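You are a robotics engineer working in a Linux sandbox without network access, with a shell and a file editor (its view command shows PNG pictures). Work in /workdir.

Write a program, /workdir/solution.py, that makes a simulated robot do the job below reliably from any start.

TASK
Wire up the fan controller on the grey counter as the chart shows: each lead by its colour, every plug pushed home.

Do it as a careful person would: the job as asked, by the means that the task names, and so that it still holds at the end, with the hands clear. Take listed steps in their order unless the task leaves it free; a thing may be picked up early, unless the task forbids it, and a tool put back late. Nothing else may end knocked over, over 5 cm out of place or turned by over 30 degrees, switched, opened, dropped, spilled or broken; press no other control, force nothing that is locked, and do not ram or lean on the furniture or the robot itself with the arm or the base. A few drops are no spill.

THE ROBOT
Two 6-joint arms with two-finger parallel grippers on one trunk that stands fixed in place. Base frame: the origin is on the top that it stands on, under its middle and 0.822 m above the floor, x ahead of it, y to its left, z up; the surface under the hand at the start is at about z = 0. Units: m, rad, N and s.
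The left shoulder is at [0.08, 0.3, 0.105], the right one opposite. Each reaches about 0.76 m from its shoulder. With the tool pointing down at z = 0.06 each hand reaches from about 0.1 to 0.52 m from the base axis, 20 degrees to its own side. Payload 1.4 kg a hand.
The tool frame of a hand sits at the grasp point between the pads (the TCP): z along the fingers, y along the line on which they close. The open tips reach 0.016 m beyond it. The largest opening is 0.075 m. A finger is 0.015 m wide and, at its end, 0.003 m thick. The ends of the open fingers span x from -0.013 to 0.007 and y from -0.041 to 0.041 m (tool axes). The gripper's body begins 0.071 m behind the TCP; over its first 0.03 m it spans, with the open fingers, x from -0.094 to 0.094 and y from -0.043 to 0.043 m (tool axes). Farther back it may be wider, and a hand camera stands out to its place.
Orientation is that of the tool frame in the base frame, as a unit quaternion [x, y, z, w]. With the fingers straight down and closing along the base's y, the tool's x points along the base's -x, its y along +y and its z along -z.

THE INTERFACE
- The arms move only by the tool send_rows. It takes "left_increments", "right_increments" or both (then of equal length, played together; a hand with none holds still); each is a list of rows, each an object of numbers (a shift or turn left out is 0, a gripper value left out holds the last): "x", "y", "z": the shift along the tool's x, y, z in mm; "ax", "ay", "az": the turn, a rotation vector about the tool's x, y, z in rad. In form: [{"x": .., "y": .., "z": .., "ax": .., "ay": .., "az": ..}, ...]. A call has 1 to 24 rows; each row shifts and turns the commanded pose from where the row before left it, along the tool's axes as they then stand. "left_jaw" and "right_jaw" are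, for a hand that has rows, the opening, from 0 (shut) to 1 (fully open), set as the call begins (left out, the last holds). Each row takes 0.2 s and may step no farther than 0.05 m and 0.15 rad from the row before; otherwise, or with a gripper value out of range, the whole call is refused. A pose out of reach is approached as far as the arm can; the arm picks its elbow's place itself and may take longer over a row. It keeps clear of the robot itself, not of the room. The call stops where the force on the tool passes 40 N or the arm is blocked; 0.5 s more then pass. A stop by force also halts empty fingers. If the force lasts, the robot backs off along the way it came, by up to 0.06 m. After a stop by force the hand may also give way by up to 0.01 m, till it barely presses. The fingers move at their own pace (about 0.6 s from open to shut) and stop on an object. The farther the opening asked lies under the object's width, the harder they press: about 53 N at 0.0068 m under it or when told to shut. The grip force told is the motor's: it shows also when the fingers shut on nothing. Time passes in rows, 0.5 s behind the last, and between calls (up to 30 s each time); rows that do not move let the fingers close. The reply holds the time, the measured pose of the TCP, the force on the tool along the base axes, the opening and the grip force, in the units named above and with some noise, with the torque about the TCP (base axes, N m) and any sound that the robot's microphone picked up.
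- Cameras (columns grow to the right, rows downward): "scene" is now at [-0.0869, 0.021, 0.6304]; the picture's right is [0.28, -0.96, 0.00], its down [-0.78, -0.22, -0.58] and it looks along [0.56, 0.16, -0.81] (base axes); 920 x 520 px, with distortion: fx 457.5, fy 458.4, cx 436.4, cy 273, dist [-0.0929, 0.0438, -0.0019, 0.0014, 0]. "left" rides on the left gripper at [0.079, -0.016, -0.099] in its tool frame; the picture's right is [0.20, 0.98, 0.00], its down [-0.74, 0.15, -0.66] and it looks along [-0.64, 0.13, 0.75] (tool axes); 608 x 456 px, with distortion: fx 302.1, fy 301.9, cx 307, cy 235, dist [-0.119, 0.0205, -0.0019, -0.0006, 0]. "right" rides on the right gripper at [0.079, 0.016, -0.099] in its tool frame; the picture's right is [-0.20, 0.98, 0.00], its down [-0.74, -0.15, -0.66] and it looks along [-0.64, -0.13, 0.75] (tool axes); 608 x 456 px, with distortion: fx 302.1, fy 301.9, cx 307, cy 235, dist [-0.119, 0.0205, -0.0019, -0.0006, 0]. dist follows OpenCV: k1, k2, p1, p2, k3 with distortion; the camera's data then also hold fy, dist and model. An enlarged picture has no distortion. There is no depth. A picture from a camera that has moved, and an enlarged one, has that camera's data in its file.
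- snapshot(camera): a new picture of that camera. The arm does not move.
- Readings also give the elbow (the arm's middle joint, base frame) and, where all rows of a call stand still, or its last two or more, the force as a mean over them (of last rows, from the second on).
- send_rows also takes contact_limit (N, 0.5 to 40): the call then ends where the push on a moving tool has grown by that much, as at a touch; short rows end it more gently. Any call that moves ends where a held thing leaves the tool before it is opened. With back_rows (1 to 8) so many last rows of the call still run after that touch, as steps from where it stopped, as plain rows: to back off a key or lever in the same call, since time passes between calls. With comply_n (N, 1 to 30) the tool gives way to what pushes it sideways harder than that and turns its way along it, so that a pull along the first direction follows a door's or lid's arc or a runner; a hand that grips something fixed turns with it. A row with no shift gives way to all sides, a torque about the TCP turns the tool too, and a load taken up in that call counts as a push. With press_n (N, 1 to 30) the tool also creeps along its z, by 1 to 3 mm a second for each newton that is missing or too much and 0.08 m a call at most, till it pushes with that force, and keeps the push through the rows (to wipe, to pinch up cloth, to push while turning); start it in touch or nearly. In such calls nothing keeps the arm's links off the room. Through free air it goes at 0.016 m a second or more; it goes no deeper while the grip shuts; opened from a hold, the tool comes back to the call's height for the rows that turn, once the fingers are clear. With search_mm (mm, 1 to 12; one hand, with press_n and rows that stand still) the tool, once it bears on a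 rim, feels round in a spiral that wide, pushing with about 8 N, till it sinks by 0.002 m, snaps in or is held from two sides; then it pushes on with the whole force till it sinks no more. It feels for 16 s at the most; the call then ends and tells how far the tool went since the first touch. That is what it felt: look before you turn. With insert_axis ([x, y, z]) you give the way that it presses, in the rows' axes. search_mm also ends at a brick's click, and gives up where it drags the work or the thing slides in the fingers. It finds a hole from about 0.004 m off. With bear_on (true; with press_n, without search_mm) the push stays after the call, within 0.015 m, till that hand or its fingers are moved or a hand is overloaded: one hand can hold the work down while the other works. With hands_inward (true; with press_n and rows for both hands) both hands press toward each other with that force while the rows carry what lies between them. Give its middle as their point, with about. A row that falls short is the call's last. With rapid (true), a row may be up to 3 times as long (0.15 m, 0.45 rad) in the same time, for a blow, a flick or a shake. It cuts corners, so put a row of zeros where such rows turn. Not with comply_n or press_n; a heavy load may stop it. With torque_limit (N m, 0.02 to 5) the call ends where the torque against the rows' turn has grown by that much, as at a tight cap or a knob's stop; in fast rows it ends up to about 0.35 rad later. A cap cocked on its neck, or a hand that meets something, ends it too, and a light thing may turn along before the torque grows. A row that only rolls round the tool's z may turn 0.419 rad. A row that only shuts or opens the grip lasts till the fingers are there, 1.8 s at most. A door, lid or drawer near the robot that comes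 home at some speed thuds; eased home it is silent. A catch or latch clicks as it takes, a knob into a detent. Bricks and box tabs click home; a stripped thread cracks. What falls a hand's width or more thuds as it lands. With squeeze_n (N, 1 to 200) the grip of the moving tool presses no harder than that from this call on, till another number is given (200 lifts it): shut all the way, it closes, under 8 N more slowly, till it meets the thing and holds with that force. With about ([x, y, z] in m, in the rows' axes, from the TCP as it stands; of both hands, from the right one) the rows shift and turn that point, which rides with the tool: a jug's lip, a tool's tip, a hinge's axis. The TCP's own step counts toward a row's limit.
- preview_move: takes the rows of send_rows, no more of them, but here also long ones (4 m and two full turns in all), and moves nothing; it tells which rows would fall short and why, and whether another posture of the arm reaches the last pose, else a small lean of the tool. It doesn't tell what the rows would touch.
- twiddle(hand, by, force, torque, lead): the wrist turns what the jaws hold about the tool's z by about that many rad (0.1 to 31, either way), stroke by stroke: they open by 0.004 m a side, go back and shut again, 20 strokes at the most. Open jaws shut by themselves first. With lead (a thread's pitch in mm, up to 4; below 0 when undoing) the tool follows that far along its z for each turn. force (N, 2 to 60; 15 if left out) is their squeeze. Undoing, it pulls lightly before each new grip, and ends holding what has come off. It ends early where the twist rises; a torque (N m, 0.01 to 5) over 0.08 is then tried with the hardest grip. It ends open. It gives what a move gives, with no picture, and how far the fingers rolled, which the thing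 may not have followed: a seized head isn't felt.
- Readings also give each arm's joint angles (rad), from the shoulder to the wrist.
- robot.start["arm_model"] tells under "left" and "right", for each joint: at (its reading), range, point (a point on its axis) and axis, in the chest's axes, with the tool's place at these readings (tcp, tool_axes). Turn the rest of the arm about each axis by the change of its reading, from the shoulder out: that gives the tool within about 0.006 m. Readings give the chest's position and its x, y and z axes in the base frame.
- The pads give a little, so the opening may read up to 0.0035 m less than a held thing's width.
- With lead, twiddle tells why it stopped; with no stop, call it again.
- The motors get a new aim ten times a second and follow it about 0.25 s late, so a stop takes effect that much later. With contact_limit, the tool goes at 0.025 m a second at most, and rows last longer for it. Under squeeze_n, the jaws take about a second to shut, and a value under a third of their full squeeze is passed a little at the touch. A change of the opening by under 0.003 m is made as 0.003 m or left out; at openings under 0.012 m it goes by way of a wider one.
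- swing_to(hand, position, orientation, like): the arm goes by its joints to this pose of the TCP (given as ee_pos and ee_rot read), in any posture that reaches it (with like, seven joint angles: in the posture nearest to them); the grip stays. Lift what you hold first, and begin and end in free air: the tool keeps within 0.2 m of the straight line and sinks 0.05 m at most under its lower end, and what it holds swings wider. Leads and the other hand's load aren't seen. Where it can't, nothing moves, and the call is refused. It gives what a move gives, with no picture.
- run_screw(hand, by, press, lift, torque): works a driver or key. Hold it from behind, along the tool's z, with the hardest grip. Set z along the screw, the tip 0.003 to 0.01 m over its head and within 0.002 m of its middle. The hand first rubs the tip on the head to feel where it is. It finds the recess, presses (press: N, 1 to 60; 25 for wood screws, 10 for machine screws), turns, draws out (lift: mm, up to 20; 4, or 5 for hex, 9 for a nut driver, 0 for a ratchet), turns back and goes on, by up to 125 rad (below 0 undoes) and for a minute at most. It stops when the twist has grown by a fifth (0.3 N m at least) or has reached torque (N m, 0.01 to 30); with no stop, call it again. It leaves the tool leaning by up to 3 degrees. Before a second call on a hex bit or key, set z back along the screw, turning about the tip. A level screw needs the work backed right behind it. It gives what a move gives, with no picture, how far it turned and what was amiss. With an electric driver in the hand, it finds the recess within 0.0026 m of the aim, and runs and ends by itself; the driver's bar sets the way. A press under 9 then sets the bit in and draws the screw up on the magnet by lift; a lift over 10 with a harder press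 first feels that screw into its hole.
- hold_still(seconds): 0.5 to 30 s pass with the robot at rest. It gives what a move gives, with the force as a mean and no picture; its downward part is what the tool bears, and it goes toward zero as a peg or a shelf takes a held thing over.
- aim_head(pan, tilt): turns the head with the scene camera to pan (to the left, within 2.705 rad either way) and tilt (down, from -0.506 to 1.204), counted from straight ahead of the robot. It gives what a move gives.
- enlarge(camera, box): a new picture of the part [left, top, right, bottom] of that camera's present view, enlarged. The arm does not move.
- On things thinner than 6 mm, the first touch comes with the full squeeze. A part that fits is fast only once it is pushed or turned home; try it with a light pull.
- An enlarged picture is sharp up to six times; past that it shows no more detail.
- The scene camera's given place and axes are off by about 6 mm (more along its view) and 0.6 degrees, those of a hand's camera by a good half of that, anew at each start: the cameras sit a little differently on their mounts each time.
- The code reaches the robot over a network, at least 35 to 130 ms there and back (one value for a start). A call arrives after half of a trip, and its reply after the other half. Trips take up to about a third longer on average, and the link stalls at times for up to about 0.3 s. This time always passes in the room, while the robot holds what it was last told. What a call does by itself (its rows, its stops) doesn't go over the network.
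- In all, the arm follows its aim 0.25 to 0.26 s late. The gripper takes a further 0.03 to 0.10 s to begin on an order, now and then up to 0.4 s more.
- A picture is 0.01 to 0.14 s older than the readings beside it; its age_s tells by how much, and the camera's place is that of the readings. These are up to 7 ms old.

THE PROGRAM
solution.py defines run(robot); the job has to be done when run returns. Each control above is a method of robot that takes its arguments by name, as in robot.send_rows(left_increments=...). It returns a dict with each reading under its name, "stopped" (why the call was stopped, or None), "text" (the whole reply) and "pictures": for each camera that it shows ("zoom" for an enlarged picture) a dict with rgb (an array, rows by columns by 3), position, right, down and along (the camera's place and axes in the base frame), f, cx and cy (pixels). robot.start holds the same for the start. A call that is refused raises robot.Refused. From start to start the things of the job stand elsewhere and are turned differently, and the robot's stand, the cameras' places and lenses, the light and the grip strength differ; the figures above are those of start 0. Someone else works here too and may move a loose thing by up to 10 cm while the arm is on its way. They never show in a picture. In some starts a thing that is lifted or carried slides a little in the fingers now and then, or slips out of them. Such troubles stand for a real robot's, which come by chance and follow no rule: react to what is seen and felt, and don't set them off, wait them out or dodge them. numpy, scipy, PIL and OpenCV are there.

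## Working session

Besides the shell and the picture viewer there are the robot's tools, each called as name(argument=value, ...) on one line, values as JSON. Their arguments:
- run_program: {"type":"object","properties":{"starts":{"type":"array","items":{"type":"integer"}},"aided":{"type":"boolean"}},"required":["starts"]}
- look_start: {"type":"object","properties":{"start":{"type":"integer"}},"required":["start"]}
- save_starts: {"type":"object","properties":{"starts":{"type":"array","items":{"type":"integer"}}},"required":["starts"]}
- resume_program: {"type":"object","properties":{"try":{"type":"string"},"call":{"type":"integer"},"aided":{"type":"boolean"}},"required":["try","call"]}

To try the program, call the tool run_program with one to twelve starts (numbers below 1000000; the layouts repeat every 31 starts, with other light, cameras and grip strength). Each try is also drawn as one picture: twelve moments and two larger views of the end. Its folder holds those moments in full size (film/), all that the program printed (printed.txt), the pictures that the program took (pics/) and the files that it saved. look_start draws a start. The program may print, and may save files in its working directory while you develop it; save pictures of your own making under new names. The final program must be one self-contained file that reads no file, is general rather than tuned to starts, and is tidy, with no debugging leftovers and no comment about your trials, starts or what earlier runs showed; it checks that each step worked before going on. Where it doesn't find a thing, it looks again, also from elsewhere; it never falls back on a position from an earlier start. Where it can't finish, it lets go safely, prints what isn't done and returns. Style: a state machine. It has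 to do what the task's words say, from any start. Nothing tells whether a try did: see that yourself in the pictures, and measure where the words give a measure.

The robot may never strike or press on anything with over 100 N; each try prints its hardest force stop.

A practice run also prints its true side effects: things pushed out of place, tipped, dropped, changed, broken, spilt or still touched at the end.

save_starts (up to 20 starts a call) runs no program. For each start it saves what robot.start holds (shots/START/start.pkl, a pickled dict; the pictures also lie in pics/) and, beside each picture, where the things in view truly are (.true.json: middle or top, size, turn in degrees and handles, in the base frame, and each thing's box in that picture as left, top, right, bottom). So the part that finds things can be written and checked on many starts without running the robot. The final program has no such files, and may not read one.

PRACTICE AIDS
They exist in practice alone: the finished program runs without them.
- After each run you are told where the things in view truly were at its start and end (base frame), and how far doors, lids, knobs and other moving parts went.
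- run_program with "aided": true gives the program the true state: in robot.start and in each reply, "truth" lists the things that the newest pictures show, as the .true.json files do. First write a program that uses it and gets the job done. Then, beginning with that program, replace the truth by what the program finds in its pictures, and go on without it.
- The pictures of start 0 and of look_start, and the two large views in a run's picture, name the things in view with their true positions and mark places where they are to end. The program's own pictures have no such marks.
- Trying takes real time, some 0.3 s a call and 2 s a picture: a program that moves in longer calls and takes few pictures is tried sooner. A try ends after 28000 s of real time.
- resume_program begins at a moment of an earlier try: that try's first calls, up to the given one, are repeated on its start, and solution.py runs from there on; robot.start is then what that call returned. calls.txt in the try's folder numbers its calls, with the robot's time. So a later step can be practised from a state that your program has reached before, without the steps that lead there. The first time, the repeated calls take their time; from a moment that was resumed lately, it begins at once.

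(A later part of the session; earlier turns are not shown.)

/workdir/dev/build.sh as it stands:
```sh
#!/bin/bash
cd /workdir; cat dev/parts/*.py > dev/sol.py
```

```bash
cd /workdir && sh dev/build.sh && wc -l dev/parts/*.py dev/sol.py && cat dev/parts/50_job.py
```

```text
   117 dev/parts/00_head.py
   102 dev/parts/10_kin.py
   468 dev/parts/20_vision.py
   209 dev/parts/30_arm.py
   211 dev/parts/40_world.py
   723 dev/parts/50_job.py
  1830 dev/sol.py
  3660 total


# --------------------------------------------------------------------------- the job

class Held:
    """A plug in the fingers (tool frame)."""

    def __init__(self, colour, pose, score):
        self.pose, self.score, self.angle = pose, score, pose[3]
        (self.front,), (self.axis,) = held_pose(pose[None])
        self.tip = self.front + PIN_LENGTH[colour] * self.axis
        self.pivot = self.front - (BODY - 0.002) * self.axis
        self.length = norm(self.tip - self.pivot)

    def standoff(self, lean):
        """How far the pivot is from a wall that the plug leans on, by its tip or by its front."""
        return max(self.length * np.sin(lean) + 0.0018, norm(self.front - self.pivot) * np.sin(lean) + CORNER_RADIUS)


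@dataclass
class Plan:
    """How a plug is to be taken, and where to lay it down if it cannot go straight to its socket."""
    cost: float
    plug: Plug
    grip: Grip
    rest: Plug = None


def wall_dip(angle):
    """How far a plug's tip goes under a wall's edge: the less, the more easily it rides over if the arm overshoots."""
    return 0.012 + 0.014 * ramp(angle, 1.05, 1.3)


class Job:
    """The state machine: each state is a method that returns the next one."""

    def __init__(self, robot):
        self.robot = robot
        self.arms = {hand: Arm(robot, hand) for hand in SIDE}
        self.counter = Counter(robot)
        self.attempts = dict.fromkeys(PIN_LENGTH, 0)
        self.colour = self.socket = self.other_end = None
        self.plan = self.arm = self.held = self.fixture = self.ring = self.ring_radius = self.level = self.stroke = None
        self.seating, self.plugs, self.tries = {}, [], []
        self.clearings = 4
        self.turnings = self.approaches = self.jams = 0

    def run(self):
        state = self.prepare
        while state:
            try:
                state = state()
            except (Setback, self.robot.Refused) as trouble:
                print(f"{self.colour} lead, {self.socket}: {trouble}")
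                state = self.recover

    # ---- moving about

    def travel(self, place, axes, **options):
        """Takes the working arm to a pose, clear of everything that stands on the way."""
        arm = self.arm
        way = self.counter.route(arm.hand, arm.posture, arm.solve(place, axes), self.held.tip if self.held else PINCH)
        if not arm.follow(way[1:] if arm.parked else way, **options):
            raise Setback("the arm was stopped on its way")

    def park(self, arm):
        """Takes an arm out of the scene camera's sight."""
        if not arm.parked:
            arm.parked = arm.follow([at_height(arm.hand, arm.posture, max(arm.place[2], 0.24)), PARK[arm.hand]], step=0.045)
            arm.told = arm.place, arm.axes

    def use(self, arm):
        """Makes this the working arm, with the other one out of its way."""
        for other in self.arms.values():
            if other is not arm:
                self.park(other)
        self.arm = arm

    def hover(self, part, grip, height):
        """Takes the open hand to that height over a plug or cable that it has seen; returns where it will take it."""
        arm, (place, axes) = self.arm, part.grasp(grip)
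        above, axes = arm.told[0] + (place - arm.place) * [1, 1, 0], axes @ arm.axes.T @ arm.told[1]
        way = [(above, axes), (above + (place[2] + height - arm.place[2]) * UP, axes)]
        if not arm.play(way, 0.012, rest=1, opening=PICK_OPENING, contact_limit=HOME_FORCE) and not arm.stopped:
            raise Setback("the hand cannot get to the lead")
        return place

    # ---- planning

    def awkwardness(self, plug, grip):
        """What it costs to work at a plug with this grip; infinite where the hand cannot get there."""
        place, axes = plug.grasp(grip)
        for shift in (-0.05 * axes[:, 2], 0.04 * UP, 0):
            if (joints := inverse(grip.hand, place + shift, axes, 0.07)) is None:
                return np.inf
        room = self.counter.clearance(place, axes)
        if room < -0.008:
            return np.inf
        cramped = 1.2 * ramp(room, 0.008, -0.002) + 70 * max(-room, 0) + 0.8 * ramp(joints[2], 2.45, 2.65)
        hidden = plug.centre[2] < 0.03 and self.counter.sight_margin(place + axes @ self.arms[grip.hand].lens.origin,
                                                                     plug.centre + 0.008 * plug.axis) < 0
        return cramped + hidden + 2.4 * abs(grip.roll) + self.counter.intrusion(place, axes)

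    def insertions(self, hand, tilts, margin):
        """Cost, heading and tilt of the ways for this arm to work at the present socket, the best first."""
        socket, options = self.counter.socket(self.socket), []
        home = bearing(shoulder(hand) - socket)
        for turn, tilt in product(np.linspace(-0.8, 0.8, 9), tilts):
            axes = tool_axes(home + turn, -tilt)
            place = socket + REACH * UP - axes @ PINCH
            room = min(self.counter.clearance(place + 0.01 * UP, axes), 0.02)
            if room > margin / 2 and inverse(hand, place + 0.02 * UP - margin * direction(home), axes, 0.1) is not None:
                intrusion = self.counter.intrusion(place, axes, self.socket)
                options.append((0.01 * abs(turn) + 0.06 * tilt + 0.06 * intrusion - room, home + turn, tilt))
        return sorted(options)

    def least_angle(self, hand):
        """The least angle between fingers and plug with which this arm can work at the present socket."""
        return min(tilt for _, _, tilt in self.insertions(hand, INSERT_TILTS, 0.012))

    def wall(self, hand, angle):
        """The best case wall for standing up a plug held at that angle: a point of its edge, the way in, two tool tilts."""
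        counter, options = self.counter, []
        socket, least = counter.socket(self.socket), np.clip(self.least_angle(hand) + 0.14, 0.35, 0.66)
        for (edge, normal), last, skew in product(counter.walls(), np.arange(least, 0.7, 0.1)[:3], (0, 0.3, -0.3)):
            inward, first = direction(bearing(normal) + skew), max(min(angle - EASY_LEAN, STEEPEST_TILT), last)
            drop, out = 0.036 * np.cos(angle - first), 0.036 * np.sin(angle - first)  # from the pivot to the pin's tip
            height = drop - wall_dip(angle)
            poses = [(edge + up * UP - back * inward - axes @ PIVOT, axes) for up, back, tilt in (
                (0.06, 0.02, first), (drop, 0.006, first), (height, 0.024 + out, first),
                (height, 0.025, first), (0.036 - wall_dip(angle) + WALL_SLIDE, 0.006, last - LAST_LEAN))
                for axes in [tool_axes(bearing(inward), -tilt)]]
            tether = norm(edge - counter.socket(self.other_end)) if self.other_end in counter.seated else 0
            if tether > TETHER or angle - first > GREATEST_LEAN or any(inverse(hand, *pose, 0.08) is None for pose in poses):
                continue
            room = min(counter.clearance(place + 0.004 * UP, axes, 0.012) for place, axes in poses)
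            if room > 0.004:
                detour = norm(edge - self.arms[hand].place) + 2 * norm(edge - socket) + 2 * norm(edge - shoulder(hand))
                risk = (2 * abs(skew) + 0.3 * ramp(tether, TETHER - 0.07, TETHER) + ramp(room, 0.011, 0.004)
                        + counter.intrusion(*poses[3]) + 0.5 * counter.intrusion(*poses[3], self.socket))
                options.append((detour + risk + 1.5 * last, edge, inward, first, last))
        return min(options, key=lambda option: option[0])[1:] if options else None

    def seating_grips(self):
        """The cost of each hand and angle of grip from which a plug can be brought into the present socket."""
        grips, socket = {}, self.counter.socket(self.socket)
        for hand in SIDE:
            if ways := self.insertions(hand, INSERT_TILTS, 0.012):
                crossing = ramp(self.counter.arch_distance(np.linspace(socket, shoulder(hand), 30)).min(), 0.045, 0.035)
                grips |= {(hand, angle): 5 * ways[0][0] + crossing + 0.3 * angle
                          for angle in PICK_ANGLES if self.wall(hand, angle)}
        least = min((cost for (_, angle), cost in grips.items() if angle > np.pi / 2 - PICK_TILT), default=0)
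        return {grip: 0.31 + cost - least for grip, cost in grips.items() if cost < least + 0.24}

    def seating_picks(self, plug, rolls):
        """Cost and grip of the ways to take a plug from which it can be seated."""
        return [(cost, Grip(hand, tilt, roll)) for (hand, angle), cost in self.seating.items() for roll in rolls
                if abs(tilt := np.pi / 2 - plug.dip - angle) < PICK_TILT]

    def spots(self):
        """Places on the open counter that the present lead can reach, and a measure of the clutter there."""
        counter = self.counter
        grid = lattice(np.arange(0.10, 0.50, 0.025), np.arange(-0.35, 0.58, 0.025), [0.006])
        blocks = np.vstack([CASES, TABS, BACKDROP])
        free = (block_distance(counter.to_panel(grid), blocks) > 0.035) & (block_distance(grid, ROBOT_FEET) > 0.04)
        free &= counter.in_sight(grid)
        if self.other_end in counter.seated:
            free &= norm(grid - counter.socket(self.other_end), axis=1) < TETHER - 0.08
        return grid[free], counter.clutter([colour for colour in PIN_LENGTH if colour != self.colour])

    def resting_poses(self, plug):
        """Cost and pose of the ways for a plug to lie, the cheapest first, and how far its cable will turn it back."""
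        spots, clutter = self.spots()
        trailing = spots - plug.centre + 0.14 * direction(plug.heading)
        haul = norm(spots - plug.centre, axis=1) + 0.25 * ramp(norm(trailing, axis=1), 0.13, 0.03)
        haul += sum(0.15 * ramp(norm(spots - centre, axis=1), 0.09, 0.03) for centre, _ in self.tries)
        for other in self.plugs[:2]:
            if norm(other.centre - plug.centre) > 0.02:
                haul += 0.3 * ramp(norm(spots - other.centre, axis=1), 0.12, 0.05)
                haul += 0.2 * ramp(norm(spots - other.centre + 0.07 * other.axis, axis=1), 0.07, 0.03)
        options = []
        for heading in np.radians(np.arange(0, 360, 15)):
            axis, strains = direction(heading), wrap(bearing(trailing.T) - heading)
            crowding = np.max([ramp(clutter(spots + along * axis), 0.02, 0.008)
                               for along in (0.02, 0, -0.02, -0.04)], axis=0)
            costs = haul + 0.08 * abs(strains) + 0.03 * abs(wrap(heading - plug.heading)) + 0.15 * crowding
            options += [(cost, Plug(spot, axis), 0.8 * strain) for cost, spot, strain in zip(costs, spots, strains)]
        return sorted(options, key=lambda option: option[0])

    def ready(self, plug):
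        """Whether a hand can easily take a plug that lies like this and seat it."""
        return any(self.awkwardness(plug, grip) < 0.05 for _, grip in self.seating_picks(plug, [0])[::-1])

    def lay_plan(self, plug, grip, poses, cable=None):
        """The cheapest way to lay a plug, taken itself or by its cable, where it can be taken for seating; else None."""
        for share in (1, 0.6, 0):
            for cost, rest, spring in poses:
                turns = np.linspace(min(share * spring, 0) - 0.3, max(share * spring, 0) + 0.3, 4)
                goal = cable.carried(plug, rest) if cable else rest
                if self.awkwardness(goal, replace(grip, roll=0)) < 0.05 and all(
                        self.ready(Plug(rest.centre, direction(rest.heading + turn))) for turn in turns):
                    return Plan(1.3 - 0.5 * share + cost, cable or plug, grip, goal)
        return None

    def effort(self, part, grip):
        """The cost of taking a plug or a piece of cable with this grip; what has failed at its place costs more."""
        return self.awkwardness(part, grip) + sum(
            0.15 + 0.25 * (grip.hand == other.hand and grip.flipped == other.flipped) + 0.3 * (grip == other)
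            for centre, other in self.tries if norm(centre - part.centre) < 0.015)

    def lay_plans(self, plug, poses):
        """The best way for each hand, either way round, to take a plug and lay it in one of these poses."""
        found = []
        for hand, flipped in product(SIDE, (False, True)):
            effort, grip = min(((self.effort(plug, grip := Grip(hand, tilt, roll, flipped)), grip)
                                for tilt in LAY_TILTS for roll in PICK_ROLLS), key=lambda option: option[0])
            if effort < np.inf and (plan := self.lay_plan(plug, grip, poses)):
                found.append(replace(plan, cost=plan.cost + effort))
        return found

    def plans(self, plug):
        """Ways to get this plug into a hand that can seat it."""
        found = [Plan(cost + self.effort(plug, grip), plug, grip) for cost, grip in self.seating_picks(plug, PICK_ROLLS)]
        if all(plan.cost > 0.9 for plan in found):
            found += self.lay_plans(plug, self.resting_poses(plug))
        if all(plan.cost > 1.7 for plan in found):
            found += self.tug_plans(plug)
        return [plan for plan in found if plan.cost < np.inf]

    def leaves_well(self, plug, other):
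        """Whether a lead's other plug will stay where it can be taken, while this one goes to the present socket."""
        return self.counter.in_the_open(other) and (norm(other.centre - plug.centre) > 0.11
                                                    or norm(other.centre - self.counter.socket(self.socket)) > 0.22)

    def spread_plans(self, plug, other):
        """Ways to open a lead out: one plug is laid well away from the other, which can then go to the present socket."""
        socket = self.counter.socket(self.socket)
        return self.lay_plans(plug, [(cost, rest, spring) for cost, rest, spring in self.resting_poses(plug)
                                     if 0.18 < norm(rest.centre - other.centre) < 0.3 and 0.13 < norm(rest.centre - socket) < 0.33
                                     and self.counter.to_panel(rest.centre)[0] < -0.11])

    def clearing_plans(self, plug):
        """Ways for the right hand to lay a plug in the open on its own side."""
        poses = [(cost, rest) for cost, rest, _ in self.resting_poses(plug)
                 if np.all(self.counter.to_panel(rest.centre)[:2] < [-0.085, -0.22])]
        for cost, rest in poses:
            grips = [Grip("right", tilt, 0, flipped) for tilt, flipped in product(LAY_TILTS, (False, True))]
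            if plans := [Plan(cost + effort, plug, grip, rest) for grip in grips
                         if self.awkwardness(rest, grip) < 0.05 and (effort := self.effort(plug, grip)) < np.inf]:
                return plans
        return []

    def tug_plans(self, plug=None):
        """Ways to draw a plug into the open by its cable; an unseen one is taken to be far from the seated end."""
< truncated lines 264-441 >
...se([plug for plug, other in pairs if self.leaves_well(plug, other)])
                         or self.adopt([plan for pair in pairs for plan in self.spread_plans(*pair)])):
                return state
        return self.choose(plugs) or self.search

    def clear_away(self):
        """Takes the plugs that lie behind the controller's right end into the open, before arches hang over them."""
        for self.colour, self.socket, self.other_end in WIRING[2:]:
            for plug in sorted(self.find_plugs()[:2], key=lambda plug: plug.centre[0]):
                x, y, _ = self.counter.to_panel(plug.centre)
                if plug.score > 0.72 and x > 0.04 and -0.32 < y < 0 and (state := self.adopt(self.clearing_plans(plug))):
                    self.clearings -= 1
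                    return state
        self.clearings = 0
        self.tries.clear()
        return self.survey

    def search(self):
        """Looks for the plug with the hand cameras, from above and behind the cases; else it is drawn out by its cable."""
        counter = self.counter
        stations = counter.to_base([(0.11, 0.17, 0), (0.11, 0, 0), (0.11, -0.24, 0), (-0.1, 0.22, 0), (-0.1, -0.15, 0)])
        doubtful = []
        for station in sorted(stations, key=lambda station: norm(station - counter.socket(self.socket))):
            arm, posture = self.lookout(station)
            self.use(arm)
            if not arm.follow([at_height(arm.hand, arm.posture, LOOKOUT_HEIGHT + 0.02), posture]):
                raise Setback("the arm was stopped on its way")
            view = arm.look_round()
            grey = arm.grey * np.median(view.rgb) / arm.grey.mean()
            plugs = [plug for plug in counter.loose_plugs(self.colour, view, view.colour_map(self.colour, grey), grey)
                     if self.tries_at(plug) < 3]
            if state := self.choose([plug for plug in plugs if plug.score > 0.8]):
                return state
            doubtful += plugs
        self.attempts[self.colour] += 1
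        if state := self.adopt(self.tug_plans()) or self.choose(doubtful):
            return state
        raise Setback("no plug is seen where a hand can take it")

    def pick(self):
        """Comes down over the plug in steps, looking each time, and takes it near its rear end."""
        arm, planned, grip = self.arm, self.plan.plug, self.plan.grip
        expected = Plug(arm.own_place(planned.centre), planned.axis)
        place, axes = expected.grasp(grip)
        self.travel(place - 0.05 * axes[:, 2], axes, opening=PICK_OPENING)
        plug = self.sight_plug(expected, 400, (0.024, 0.6, 0.005), (0.06, np.pi, 0.01))
        shift = plug.centre - expected.centre
        found = Plug(planned.centre + shift * (norm(shift) > 0.018), plug.axis)
        awkward = self.awkwardness(found, grip) > self.awkwardness(planned, grip) + 0.3
        if plug.score > 0.63 and planned.score < 1 and (awkward or plug.axis @ planned.axis < 0.95):
            first_try = self.tries.pop()
            if state := self.choose([found]):
                return state
            self.tries.append(first_try)
        for height, width in ((0.022, 220), (0.012, 200), (0.012, 200), (0.012, 200)):
            if plug.score < 0.63:
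                raise Setback("the plug is not where it was")
            place = self.hover(plug, grip, height)
            if height < 0.02:
                arm.lower(place - 0.004 * UP)
            seen = self.sight_plug(plug, width, (0.012, 0.3, 0.003), (0.025, 0.6, 0.008))
            plug = seen if seen.score > 0.6 or height > 0.02 else plug
            if height < 0.02:
                error = plug.grasp(grip)[0] - arm.place
                if error[2] > -0.0035 and abs(error @ plug.axis) < 0.0035 and norm(error[:2]) < 0.006:
                    break
                if -0.013 < error[2] < -0.0035:
                    arm.grip(2 * PICK_OPENING)  # wipes aside what lies under a finger
                arm.shift(0.014 * UP)
        else:
            raise Setback("the fingers do not get down round the plug")
        arm.grip(0, squeeze_n=FIRM_GRIP)
        if not arm.holds_plug():
            raise Setback("the fingers missed the plug")
        if norm(offset := plug.centre - planned.centre) < 0.03:
            arm.offsets.append((planned.centre, offset))
        arm.rise(0.04)
        if self.plan.rest:
            return self.lay_down
        self.sight_held(np.array([REACH - 0.001, -0.004, 0, np.pi / 2 - grip.tilt - plug.dip, 0, 0]), DOUBT_TAKEN)
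        return self.stand

    def tug(self):
        """Takes the lead by its cable."""
        arm, planned, grip = self.arm, self.plan.plug, self.plan.grip
        cable = Cable(arm.own_place(planned.centre), planned.axis)
        place, axes = cable.grasp(grip)
        self.travel(place - 0.05 * axes[:, 2], axes, opening=PICK_OPENING)
        for height, reach in ((0.022, 0.03), (0.012, 0.012)):
            view = arm.look_at(cable.centre, 300)
            mask = view.colour_map(self.colour, arm.grey * np.median(view.rgb) / arm.grey.mean())
            if pieces := [(centre, axis) for centre, axis in find_cable(view, mask, cable.centre, reach)
                          if abs(axis @ cable.axis) > 0.8]:
                centre, axis = min(pieces, key=lambda piece: norm(piece[0] - cable.centre))
                cable = Cable(centre + (cable.centre - centre) @ axis * axis, axis * np.sign(axis @ cable.axis))
            place = self.hover(cable, grip, height)
        arm.lower(place - 0.004 * UP)
        arm.grip(0, squeeze_n=CABLE_GRIP)
        if arm.opening < 0.0008:
            raise Setback("the fingers missed the cable")
        arm.rise(0.04)
        return self.lay_down

    def lay_down(self):
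        """Puts the plug where a hand can take it for seating."""
        arm, plan = self.arm, self.plan
        place, axes = plan.rest.grasp(replace(plan.grip, roll=0))
        place = arm.own_place(place)
        self.travel(place + 0.04 * UP, axes)
        arm.lower(place)
        arm.grip(PICK_OPENING)
        arm.rise(0.05)
        return self.survey

    def stand(self):
        """Unless the plug stands upright enough in the fingers, feels for a case's top with it and dips it by the wall."""
        arm, held = self.arm, self.held
        if not (0.010 < held.pose[0] < 0.0295 and abs(held.pose[1] + 0.003) < 0.009):
            raise Setback("the plug sits badly in the fingers")
        self.fixture = self.wall(arm.hand, held.angle)
        if held.angle < min((self.fixture[3] if self.fixture else np.inf) + 0.2 + 0.05 * self.turnings, STEEPEST_TILT + 0.04):
            return self.carry
        self.turnings += 1
        if self.turnings > 5 or not self.fixture or held.pivot[0] < -0.0085 - 0.001 * (self.turnings - 1):
            raise Setback("the plug cannot be stood up in the fingers")
        edge, inward, tilt, _ = self.fixture
        axes, spot = tool_axes(bearing(inward), -tilt), arm.own_place(edge) + 0.014 * inward
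        self.travel(spot + 0.035 * UP - axes @ held.tip, axes)
        arm.steer(held.tip, spot + 0.014 * UP, step=0.008)
        touched = not arm.lower(arm.place - 0.03 * UP)
        place, axes = arm.place, arm.axes
        arm.shift(0.012 * UP, rest=1)
        self.sight_held(held.pose, DOUBT_TAKEN)  # the touch turns it a little
        held = self.held
        if touched:
            spot[2] = (place + axes @ held.tip)[2] + 0.001
        arm.steer(held.tip, spot + 0.008 * UP - 0.034 * inward, step=0.008)
        spot[2] -= wall_dip(held.angle) + 0.004 * max(self.turnings - 2, 0)
        arm.steer(held.tip, spot - 0.034 * inward, step=0.006)
        self.fixture = spot[2], *self.fixture[1:]
        return self.swing

    def swing(self):
        """Leads the hand over the plug's tip in a light grip, so that the wall swings the plug upright."""
        arm, held = self.arm, self.held
        level, inward, first, last = self.fixture
        for count in range(8):
            before = arm.where(held.tip)
            arm.shift(0.007 * inward + np.clip(level - before[2], -0.003, 0.003) * UP,
                      step=0.004, rest=1)
            if count and (arm.where(held.tip) - before) @ inward < 0.003:
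                break
        start, lean = arm.where(held.pivot), np.arcsin(arm.axes @ held.axis @ inward)
        wall = start + held.standoff(lean) * inward + (level - start[2]) * UP
        arm.shift(-0.005 * inward, step=0.004)
        arm.grip(0, squeeze_n=LIGHT_GRIP)
        goal = last if held.angle - last < GREATEST_SWING else held.angle - PART_SWING
        tilt = min(goal - LAST_LEAN, first)
        for done, part in ((0, 0.3), (0.3, 0.55), (0.55, 0.75), (0.75, 0.9), (0.9, 1)):
            turn = Rotation.from_rotvec((part - done) * (first - tilt) * np.cross(inward, UP)).as_matrix()
            left = lean + part * (goal - tilt - lean)
            height = held.length * np.cos(left) + WALL_SLIDE * min(0.2 + part, 1)
            arm.steer(held.pivot, wall - held.standoff(left) * inward + height * UP, turn, 0.003)
            if not arm.holds_plug():
                break
        arm.grip(0, squeeze_n=FIRM_GRIP)
        arm.shift(-0.012 * inward)
        arm.rise(0.035)
        self.sight_held(held.pose + [0.002, -0.002, 0, goal + 0.05 - held.angle, 0, 0], DOUBT_TAKEN)
        return self.stand

    def carry(self):
        """Brings the plug over its socket."""
        arm, socket = self.arm, self.counter.socket(self.socket)
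        self.ring, self.ring_radius, self.level = arm.own_place(socket), RING_RADIUS, np.eye(3)
        self.jams = 0
        ways = self.insertions(arm.hand, [self.held.angle], 0)
        if not ways:
            raise Setback("the socket is out of reach with this grip")
        axes = tool_axes(ways[0][1], -self.held.angle)
        for aside in (0, 0.016, -0.016):
            self.travel(self.ring + 0.04 * UP + aside * axes[:, 1] - axes @ self.held.tip, axes)
            arm.settle(-0.012 * UP)
            if self.sight_socket(RING_SOUGHT, 330):
                break
        else:
            raise Setback("the socket is not seen under the plug")
        self.sight_held(self.held.pose, DOUBT_TAKEN / 2)
        arm.offsets.append((socket, self.ring - socket))
        return self.aim

    def aim(self):
        """Brings the pin's tip over the hole and sets the plug straight; corrections shrink where the arm overshoots."""
        arm, gain, last = self.arm, 1.0, np.zeros(3)
        self.approaches += 1
        if self.approaches > 10:
            raise Setback("the plug does not go in")
        for count in range(8):
            if self.held.angle > STEEPEST_TILT + 0.1:
                return self.stand
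            if self.held.angle < INSERT_TILTS[0] - 0.15:
                raise Setback("the plug has folded in the fingers")
            straight = self.lean < 0.025 + 0.004 * count
            if count and straight and self.miss < 0.0007 + 0.0001 * count and -0.007 < self.depth < -0.001:
                break
            turn = np.eye(3) if straight else turn_between(self.axes @ self.held.axis, self.way_in)
            error = self.to_hole + (0.004 if self.depth > -0.018 else 0.008) * UP
            if error @ last < -0.3 * (last @ last):
                gain = max(0.6 * gain, 0.4)
            swing = (np.eye(3) - turn) @ self.axes @ self.held.tip
            arm.settle(gain * error + swing, turn)
            if not self.sight_socket(RING_KNOWN if count or self.approaches > 1 else RING_NEARED):
                return self.carry
            last = error
        return self.enter

    def enter(self):
        """Lowers the pin into the hole; one that rests on the rim looks sunk too, but sinks no deeper under a push."""
        stroke = self.stroke = Stroke(self.arm, self.held.tip, -self.depth)
        stroke.advance(5, TOUCH_FORCE)
        seen = self.sight_socket(RING_KNOWN)
        before, aside = self.sunk
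        if not seen or before > -0.001 and aside < 0.0013:
            stroke.advance(4, max(ENTRY_FORCE, stroke.force + 3))
            seen &= self.sight_socket(RING_KNOWN)
            sunk, aside = self.sunk
            if not seen or stroke.snapped or aside < 0.0015 and sunk > np.clip(before + 0.001, 0.002, 0.005):
                return self.push
        if stroke.touched and self.lean < 0.1:
            self.gauge_ring()
        return self.withdraw

    def push(self):
        """Pushes the plug home: till it has snapped in, or its body is down on the ring, and it stands firm."""
        stroke = self.stroke
        for _ in range(6):
            firm = stroke.advance(3, GREATEST_FORCE)
            if firm and (stroke.snapped or self.sight_socket(RING_KNOWN)
                         and self.sunk[0] > PIN_LENGTH[self.colour] - 0.0008 and self.sunk[1] < 0.001):
                self.counter.seated[self.socket] = self.colour
                return self.release
            if firm or not stroke.snapped and self.sight_socket(RING_KNOWN) and self.lean > 0.14:
                break
        self.jams += 1
        return self.withdraw

    def withdraw(self):
        """Lifts the pin off the socket; after a jam, high enough for a fresh look at the whole plug."""
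        arm, stroke = self.arm, self.stroke
        jammed = self.sunk[0] > 0.004 or self.lean > 0.1
        for rise in (0.014, 0.024) if jammed else (0.001, 0.008, 0.014):
            arm.play([(stroke.start + rise * UP, stroke.axes)], 0.003, rest=2)
            if self.sight_socket(*(RING_SOUGHT, 280) if jammed else (RING_KNOWN,)) and self.depth < -0.002:
                break
        if jammed:
            self.sight_held(self.held.pose, DOUBT_TAKEN)
        return self.aim

    def release(self):
        arm = self.arm
        self.tries.clear()
        self.stroke.ease()
        arm.grip(PICK_OPENING)
        arm.shift(-0.08 * arm.axes[:, 2], step=0.01, contact_limit=5)
        return self.survey

    def recover(self):
        """Lifts the hand clear; a plug that it still holds goes back on the open counter."""
        arm, plan = self.arm, self.plan
        if not arm or arm.parked:
            return self.survey
        if arm.holds_plug() and not plan.rest:
            arm.grip(0, squeeze_n=FIRM_GRIP)
            arm.rise(0.04, 0.005)
            here = Plug(arm.place * [1, 1, 0], direction(bearing(arm.axes[:, 0])))
            self.plan = self.lay_plan(here, Grip(arm.hand, 0.55), self.resting_poses(here))
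            if self.plan:
                return self.lay_down
        arm.grip(PICK_OPENING, squeeze_n=FIRM_GRIP)
        arm.rise(0.04)
        return self.survey

    def finish(self):
        for arm in self.arms.values():
            self.park(arm)
        missing = [socket for socket in SOCKETS if socket not in self.counter.seated]
        print("Not done: no plug is home in " + ", ".join(missing) if missing else "All twelve plugs are home.")
        return None


def run(robot):
    Job(robot).run()
```

```bash
cd /workdir && sed -n 262,445p dev/parts/50_job.py
```

```text
                cost = 7 * away + 0.5 * ramp(clutter(cable.centre[None])[0], 0.02, 0.008)
                options += [(cost + self.effort(cable, grip := Grip(hand, tilt, 0, flipped)), cable, grip)
                            for hand, tilt, flipped in product(SIDE, LAY_TILTS[:3], (False, True))]
        for effort, cable, grip in sorted(options, key=lambda option: option[0])[:4]:
            poses = [pose for pose in self.resting_poses(plug or cable) if norm(pose[1].centre - (plug or cable).centre) > 0.07]
            if effort < np.inf and (plan := self.lay_plan(plug or cable, grip, poses, cable)):
                return [replace(plan, cost=plan.cost + effort + 0.5)]
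        return []

    def lookout(self, point):
        """The arm and posture whose camera looks at this point from near and along the rows, high over the leads."""
        options = []
        for arm, turn, tilt, back, aside in product(self.arms.values(), np.linspace(-1.8, 1.8, 9), np.linspace(-0.6, 0.9, 5),
                                                    np.arange(-0.1, 0.4, 0.05), np.linspace(-0.12, 0.12, 5)):
            place = point + [-back, aside, LOOKOUT_HEIGHT]
            axes = tool_axes(bearing(shoulder(arm.hand) - place) + turn, tilt)
            if (joints := inverse(arm.hand, place, axes, 0.05)) is not None:
                sight = point - place - axes @ arm.lens.origin
                off_middle = norm(arm.lens.axes @ axes.T @ unit(sight) - [0, -0.15, 1])
                crowding = ramp(self.counter.clearance(place, axes), 0.04, 0.02) + ramp(joints[2], 2.3, 2.6)
                options.append((norm(sight[:2]) + abs(sight[0]) + max(off_middle, 0.2) + crowding, arm, joints))
        return min(options, key=lambda option: option[0])[1:]

    def find_plugs(self):
        """The loose plugs of the present lead in the scene picture."""
        counter = self.counter
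        self.plugs = counter.loose_plugs(self.colour, counter.view, counter.colour_map(self.colour), counter.grey)
        return self.plugs

    def tries_at(self, plug):
        """How often a plug was tried for at this place."""
        return sum(norm(centre - plug.centre) < 0.015 for centre, _ in self.tries)

    def choose(self, plugs):
        """Decides which of these plugs to take, and how; the state that takes it, or None."""
        socket = self.counter.socket(self.socket)
        return self.adopt([replace(plan, cost=plan.cost + 15 * max(0.8 - plug.score, 0) + 1.5 * norm(plug.centre - socket))
                           for plug in plugs for plan in self.plans(plug)])

    def adopt(self, plans):
        """Gets ready for the cheapest of these plans; the state that begins it, or None."""
        if not plans:
            return None
        self.plan = min(plans, key=lambda plan: plan.cost)
        self.tries.append((self.plan.plug.centre, self.plan.grip))
        self.use(self.arms[self.plan.grip.hand])
        self.held, self.turnings, self.approaches = None, 0, 0
        return self.tug if isinstance(self.plan.plug, Cable) else self.pick

    # ---- looking with the hand camera

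    def sight_plug(self, expected, width, *ranges):
        """The loose plug that is expected; it is sought within these ranges of place, heading and depth in turn."""
        view = self.arm.look_at(expected.centre, width)
        mask, found = view.colour_map(self.colour, self.arm.grey, True), []
        for reach, turn, depth in ranges:
            found.append(Plug(*fit_loose_plug(view, mask, self.colour, expected.centre, expected.axis, reach, turn, depth)))
            if found[-1].score > 0.82:
                break
        return max(found, key=lambda plug: plug.score)

    def sight_held(self, usual, doubt, width=180):
        """Fits the plug in the fingers in a close picture, which it returns."""
        arm = self.arm
        if not arm.holds_plug():
            raise Setback("the plug has left the fingers")
        view = arm.look(held_pose(usual[None] - [0.004, 0, 0, 0, 0, 0])[0][0], width)
        mask = view.colour_map(self.colour, arm.grey, True)
        fit = fit_held_plug(view, mask, self.colour, usual, doubt)
        if fit[1] < (self.held.score - 0.12 if self.held else 0.8):
            other = fit_held_plug(view, mask, self.colour, usual, DOUBT_SLIPPED)
            fit = other if other[1] > max(fit[1] + 0.12, 0.72) else fit
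        if fit[1] > 0.55:
            self.held = Held(self.colour, *fit)
        elif doubt is not DOUBT_FIRM:
            raise Setback("the plug is not properly in the fingers")
        return view

    def sight_socket(self, doubt, width=180):
        """Fits the held plug and the socket's ring, whose face also tells the true vertical; False if the ring is hidden."""
        view = self.sight_held(self.held.pose, DOUBT_FIRM, width)
        arm, held = self.arm, self.held
        hidden = np.zeros(view.rgb.shape[:2], np.uint8)
        corners = np.hstack(ridge_points(view, held.front[None], held.axis[None], held.pose[5:], (0, BODY)))[0]
        cv2.fillConvexPoly(hidden, cv2.convexHull(corners.astype(np.int32)), 1)
        ring, up, score = fit_ring(arm.in_base(view, self.axes), self.ring, self.ring_radius, doubt,
                                   cv2.dilate(hidden, np.ones((7, 7))) > 0, arm.grey)
        if seen := score > (0.5 if doubt is RING_SOUGHT else 0.3):
            righting = turn_between(up, UP)
            self.ring, self.level = arm.place + righting @ (ring - arm.place), righting @ self.level
        return seen

    def gauge_ring(self):
        """Corrects the ring's distance from the camera while the pin's tip rests on it."""
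        scale = np.clip(1 + self.depth / (self.camera - self.ring)[2], 0.95, 1.05)
        self.ring, self.ring_radius = self.camera + scale * (self.ring - self.camera), scale * self.ring_radius

    @property
    def axes(self):
        """The tool's true axes."""
        return self.level @ self.arm.axes

    @property
    def camera(self):
        return self.arm.place + self.axes @ self.arm.lens.origin

    @property
    def to_hole(self):
        """The way from the pin's tip to the middle of the socket's face."""
        return self.ring - self.arm.place - self.axes @ self.held.tip

    @property
    def depth(self):
        return self.to_hole[2]

    @property
    def miss(self):
        return norm(self.to_hole[:2])

    @property
    def sunk(self):
        """How deep the pin looks to be in the hole and how far beside it, whatever their distances from the camera."""
        axis, sight = self.axes @ self.held.axis, self.ring - self.camera
        along, _, aside = np.linalg.solve(np.column_stack([axis, sight, unit(np.cross(axis, sight))]), self.to_hole)
        return -along, abs(aside)

    @property
    def way_in(self):
        """Straight down; after a jam a little to and fro in the one direction that the camera judges less well."""
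        return unit(0.07 * (0, 0, 1, -1)[self.jams % 4] * direction(bearing(self.axes[:, 0])) - UP)

    @property
    def lean(self):
        """How far the pin points from its way in."""
        return norm(self.axes @ self.held.axis - self.way_in)

    # ---- states

    def prepare(self):
        for arm in self.arms.values():
            arm.calibrate()
            self.park(arm)
        for pan, tilt in ((0.28, 0.98), (0.2, 0.9), (0.36, 1.04)):
            self.counter.aim(pan, tilt)
            if self.counter.find_devices():
                return self.survey
        print("Not done: the controller and its devices were not found.")
        return None

    def survey(self):
        """Sees which plugs are in their sockets, chooses the next empty one and finds a plug for it."""
        counter = self.counter
        for arm in self.arms.values():
            self.park(arm)
        counter.photograph()
        if self.clearings:
            return self.clear_away
        for name in [name for name in counter.seated if counter.looks_empty(name)]:
            print(f"The plug in {name} has come out.")
            del counter.seated[name]
        empty = [(colour, socket, other) for colour, *ends in WIRING for socket, other in (ends, ends[::-1])
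                 if socket not in counter.seated and self.attempts[colour] < 20]
        if not empty:
            return self.finish
        self.colour, self.socket, self.other_end = min(empty, key=lambda entry: self.attempts[entry[0]] // 14)
        self.attempts[self.colour] += 1
        self.seating = self.seating_grips()
        plugs = [plug for plug in self.find_plugs() if self.tries_at(plug) < 4]
        if self.other_end not in counter.seated and len(plugs) > 1 and self.attempts[self.colour] < 7:
            pairs = plugs[:2], plugs[1::-1]
            if state := (self.choose([plug for plug, other in pairs if self.leaves_well(plug, other)])
                         or self.adopt([plan for pair in pairs for plan in self.spread_plans(*pair)])):
                return state
        return self.choose(plugs) or self.search

    def clear_away(self):
        """Takes the plugs that lie behind the controller's right end into the open, before arches hang over them."""
        for self.colour, self.socket, self.other_end in WIRING[2:]:
            for plug in sorted(self.find_plugs()[:2], key=lambda plug: plug.centre[0]):
                x, y, _ = self.counter.to_panel(plug.centre)
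                if plug.score > 0.72 and x > 0.04 and -0.32 < y < 0 and (state := self.adopt(self.clearing_plans(plug))):
                    self.clearings -= 1
                    return state
        self.clearings = 0
```

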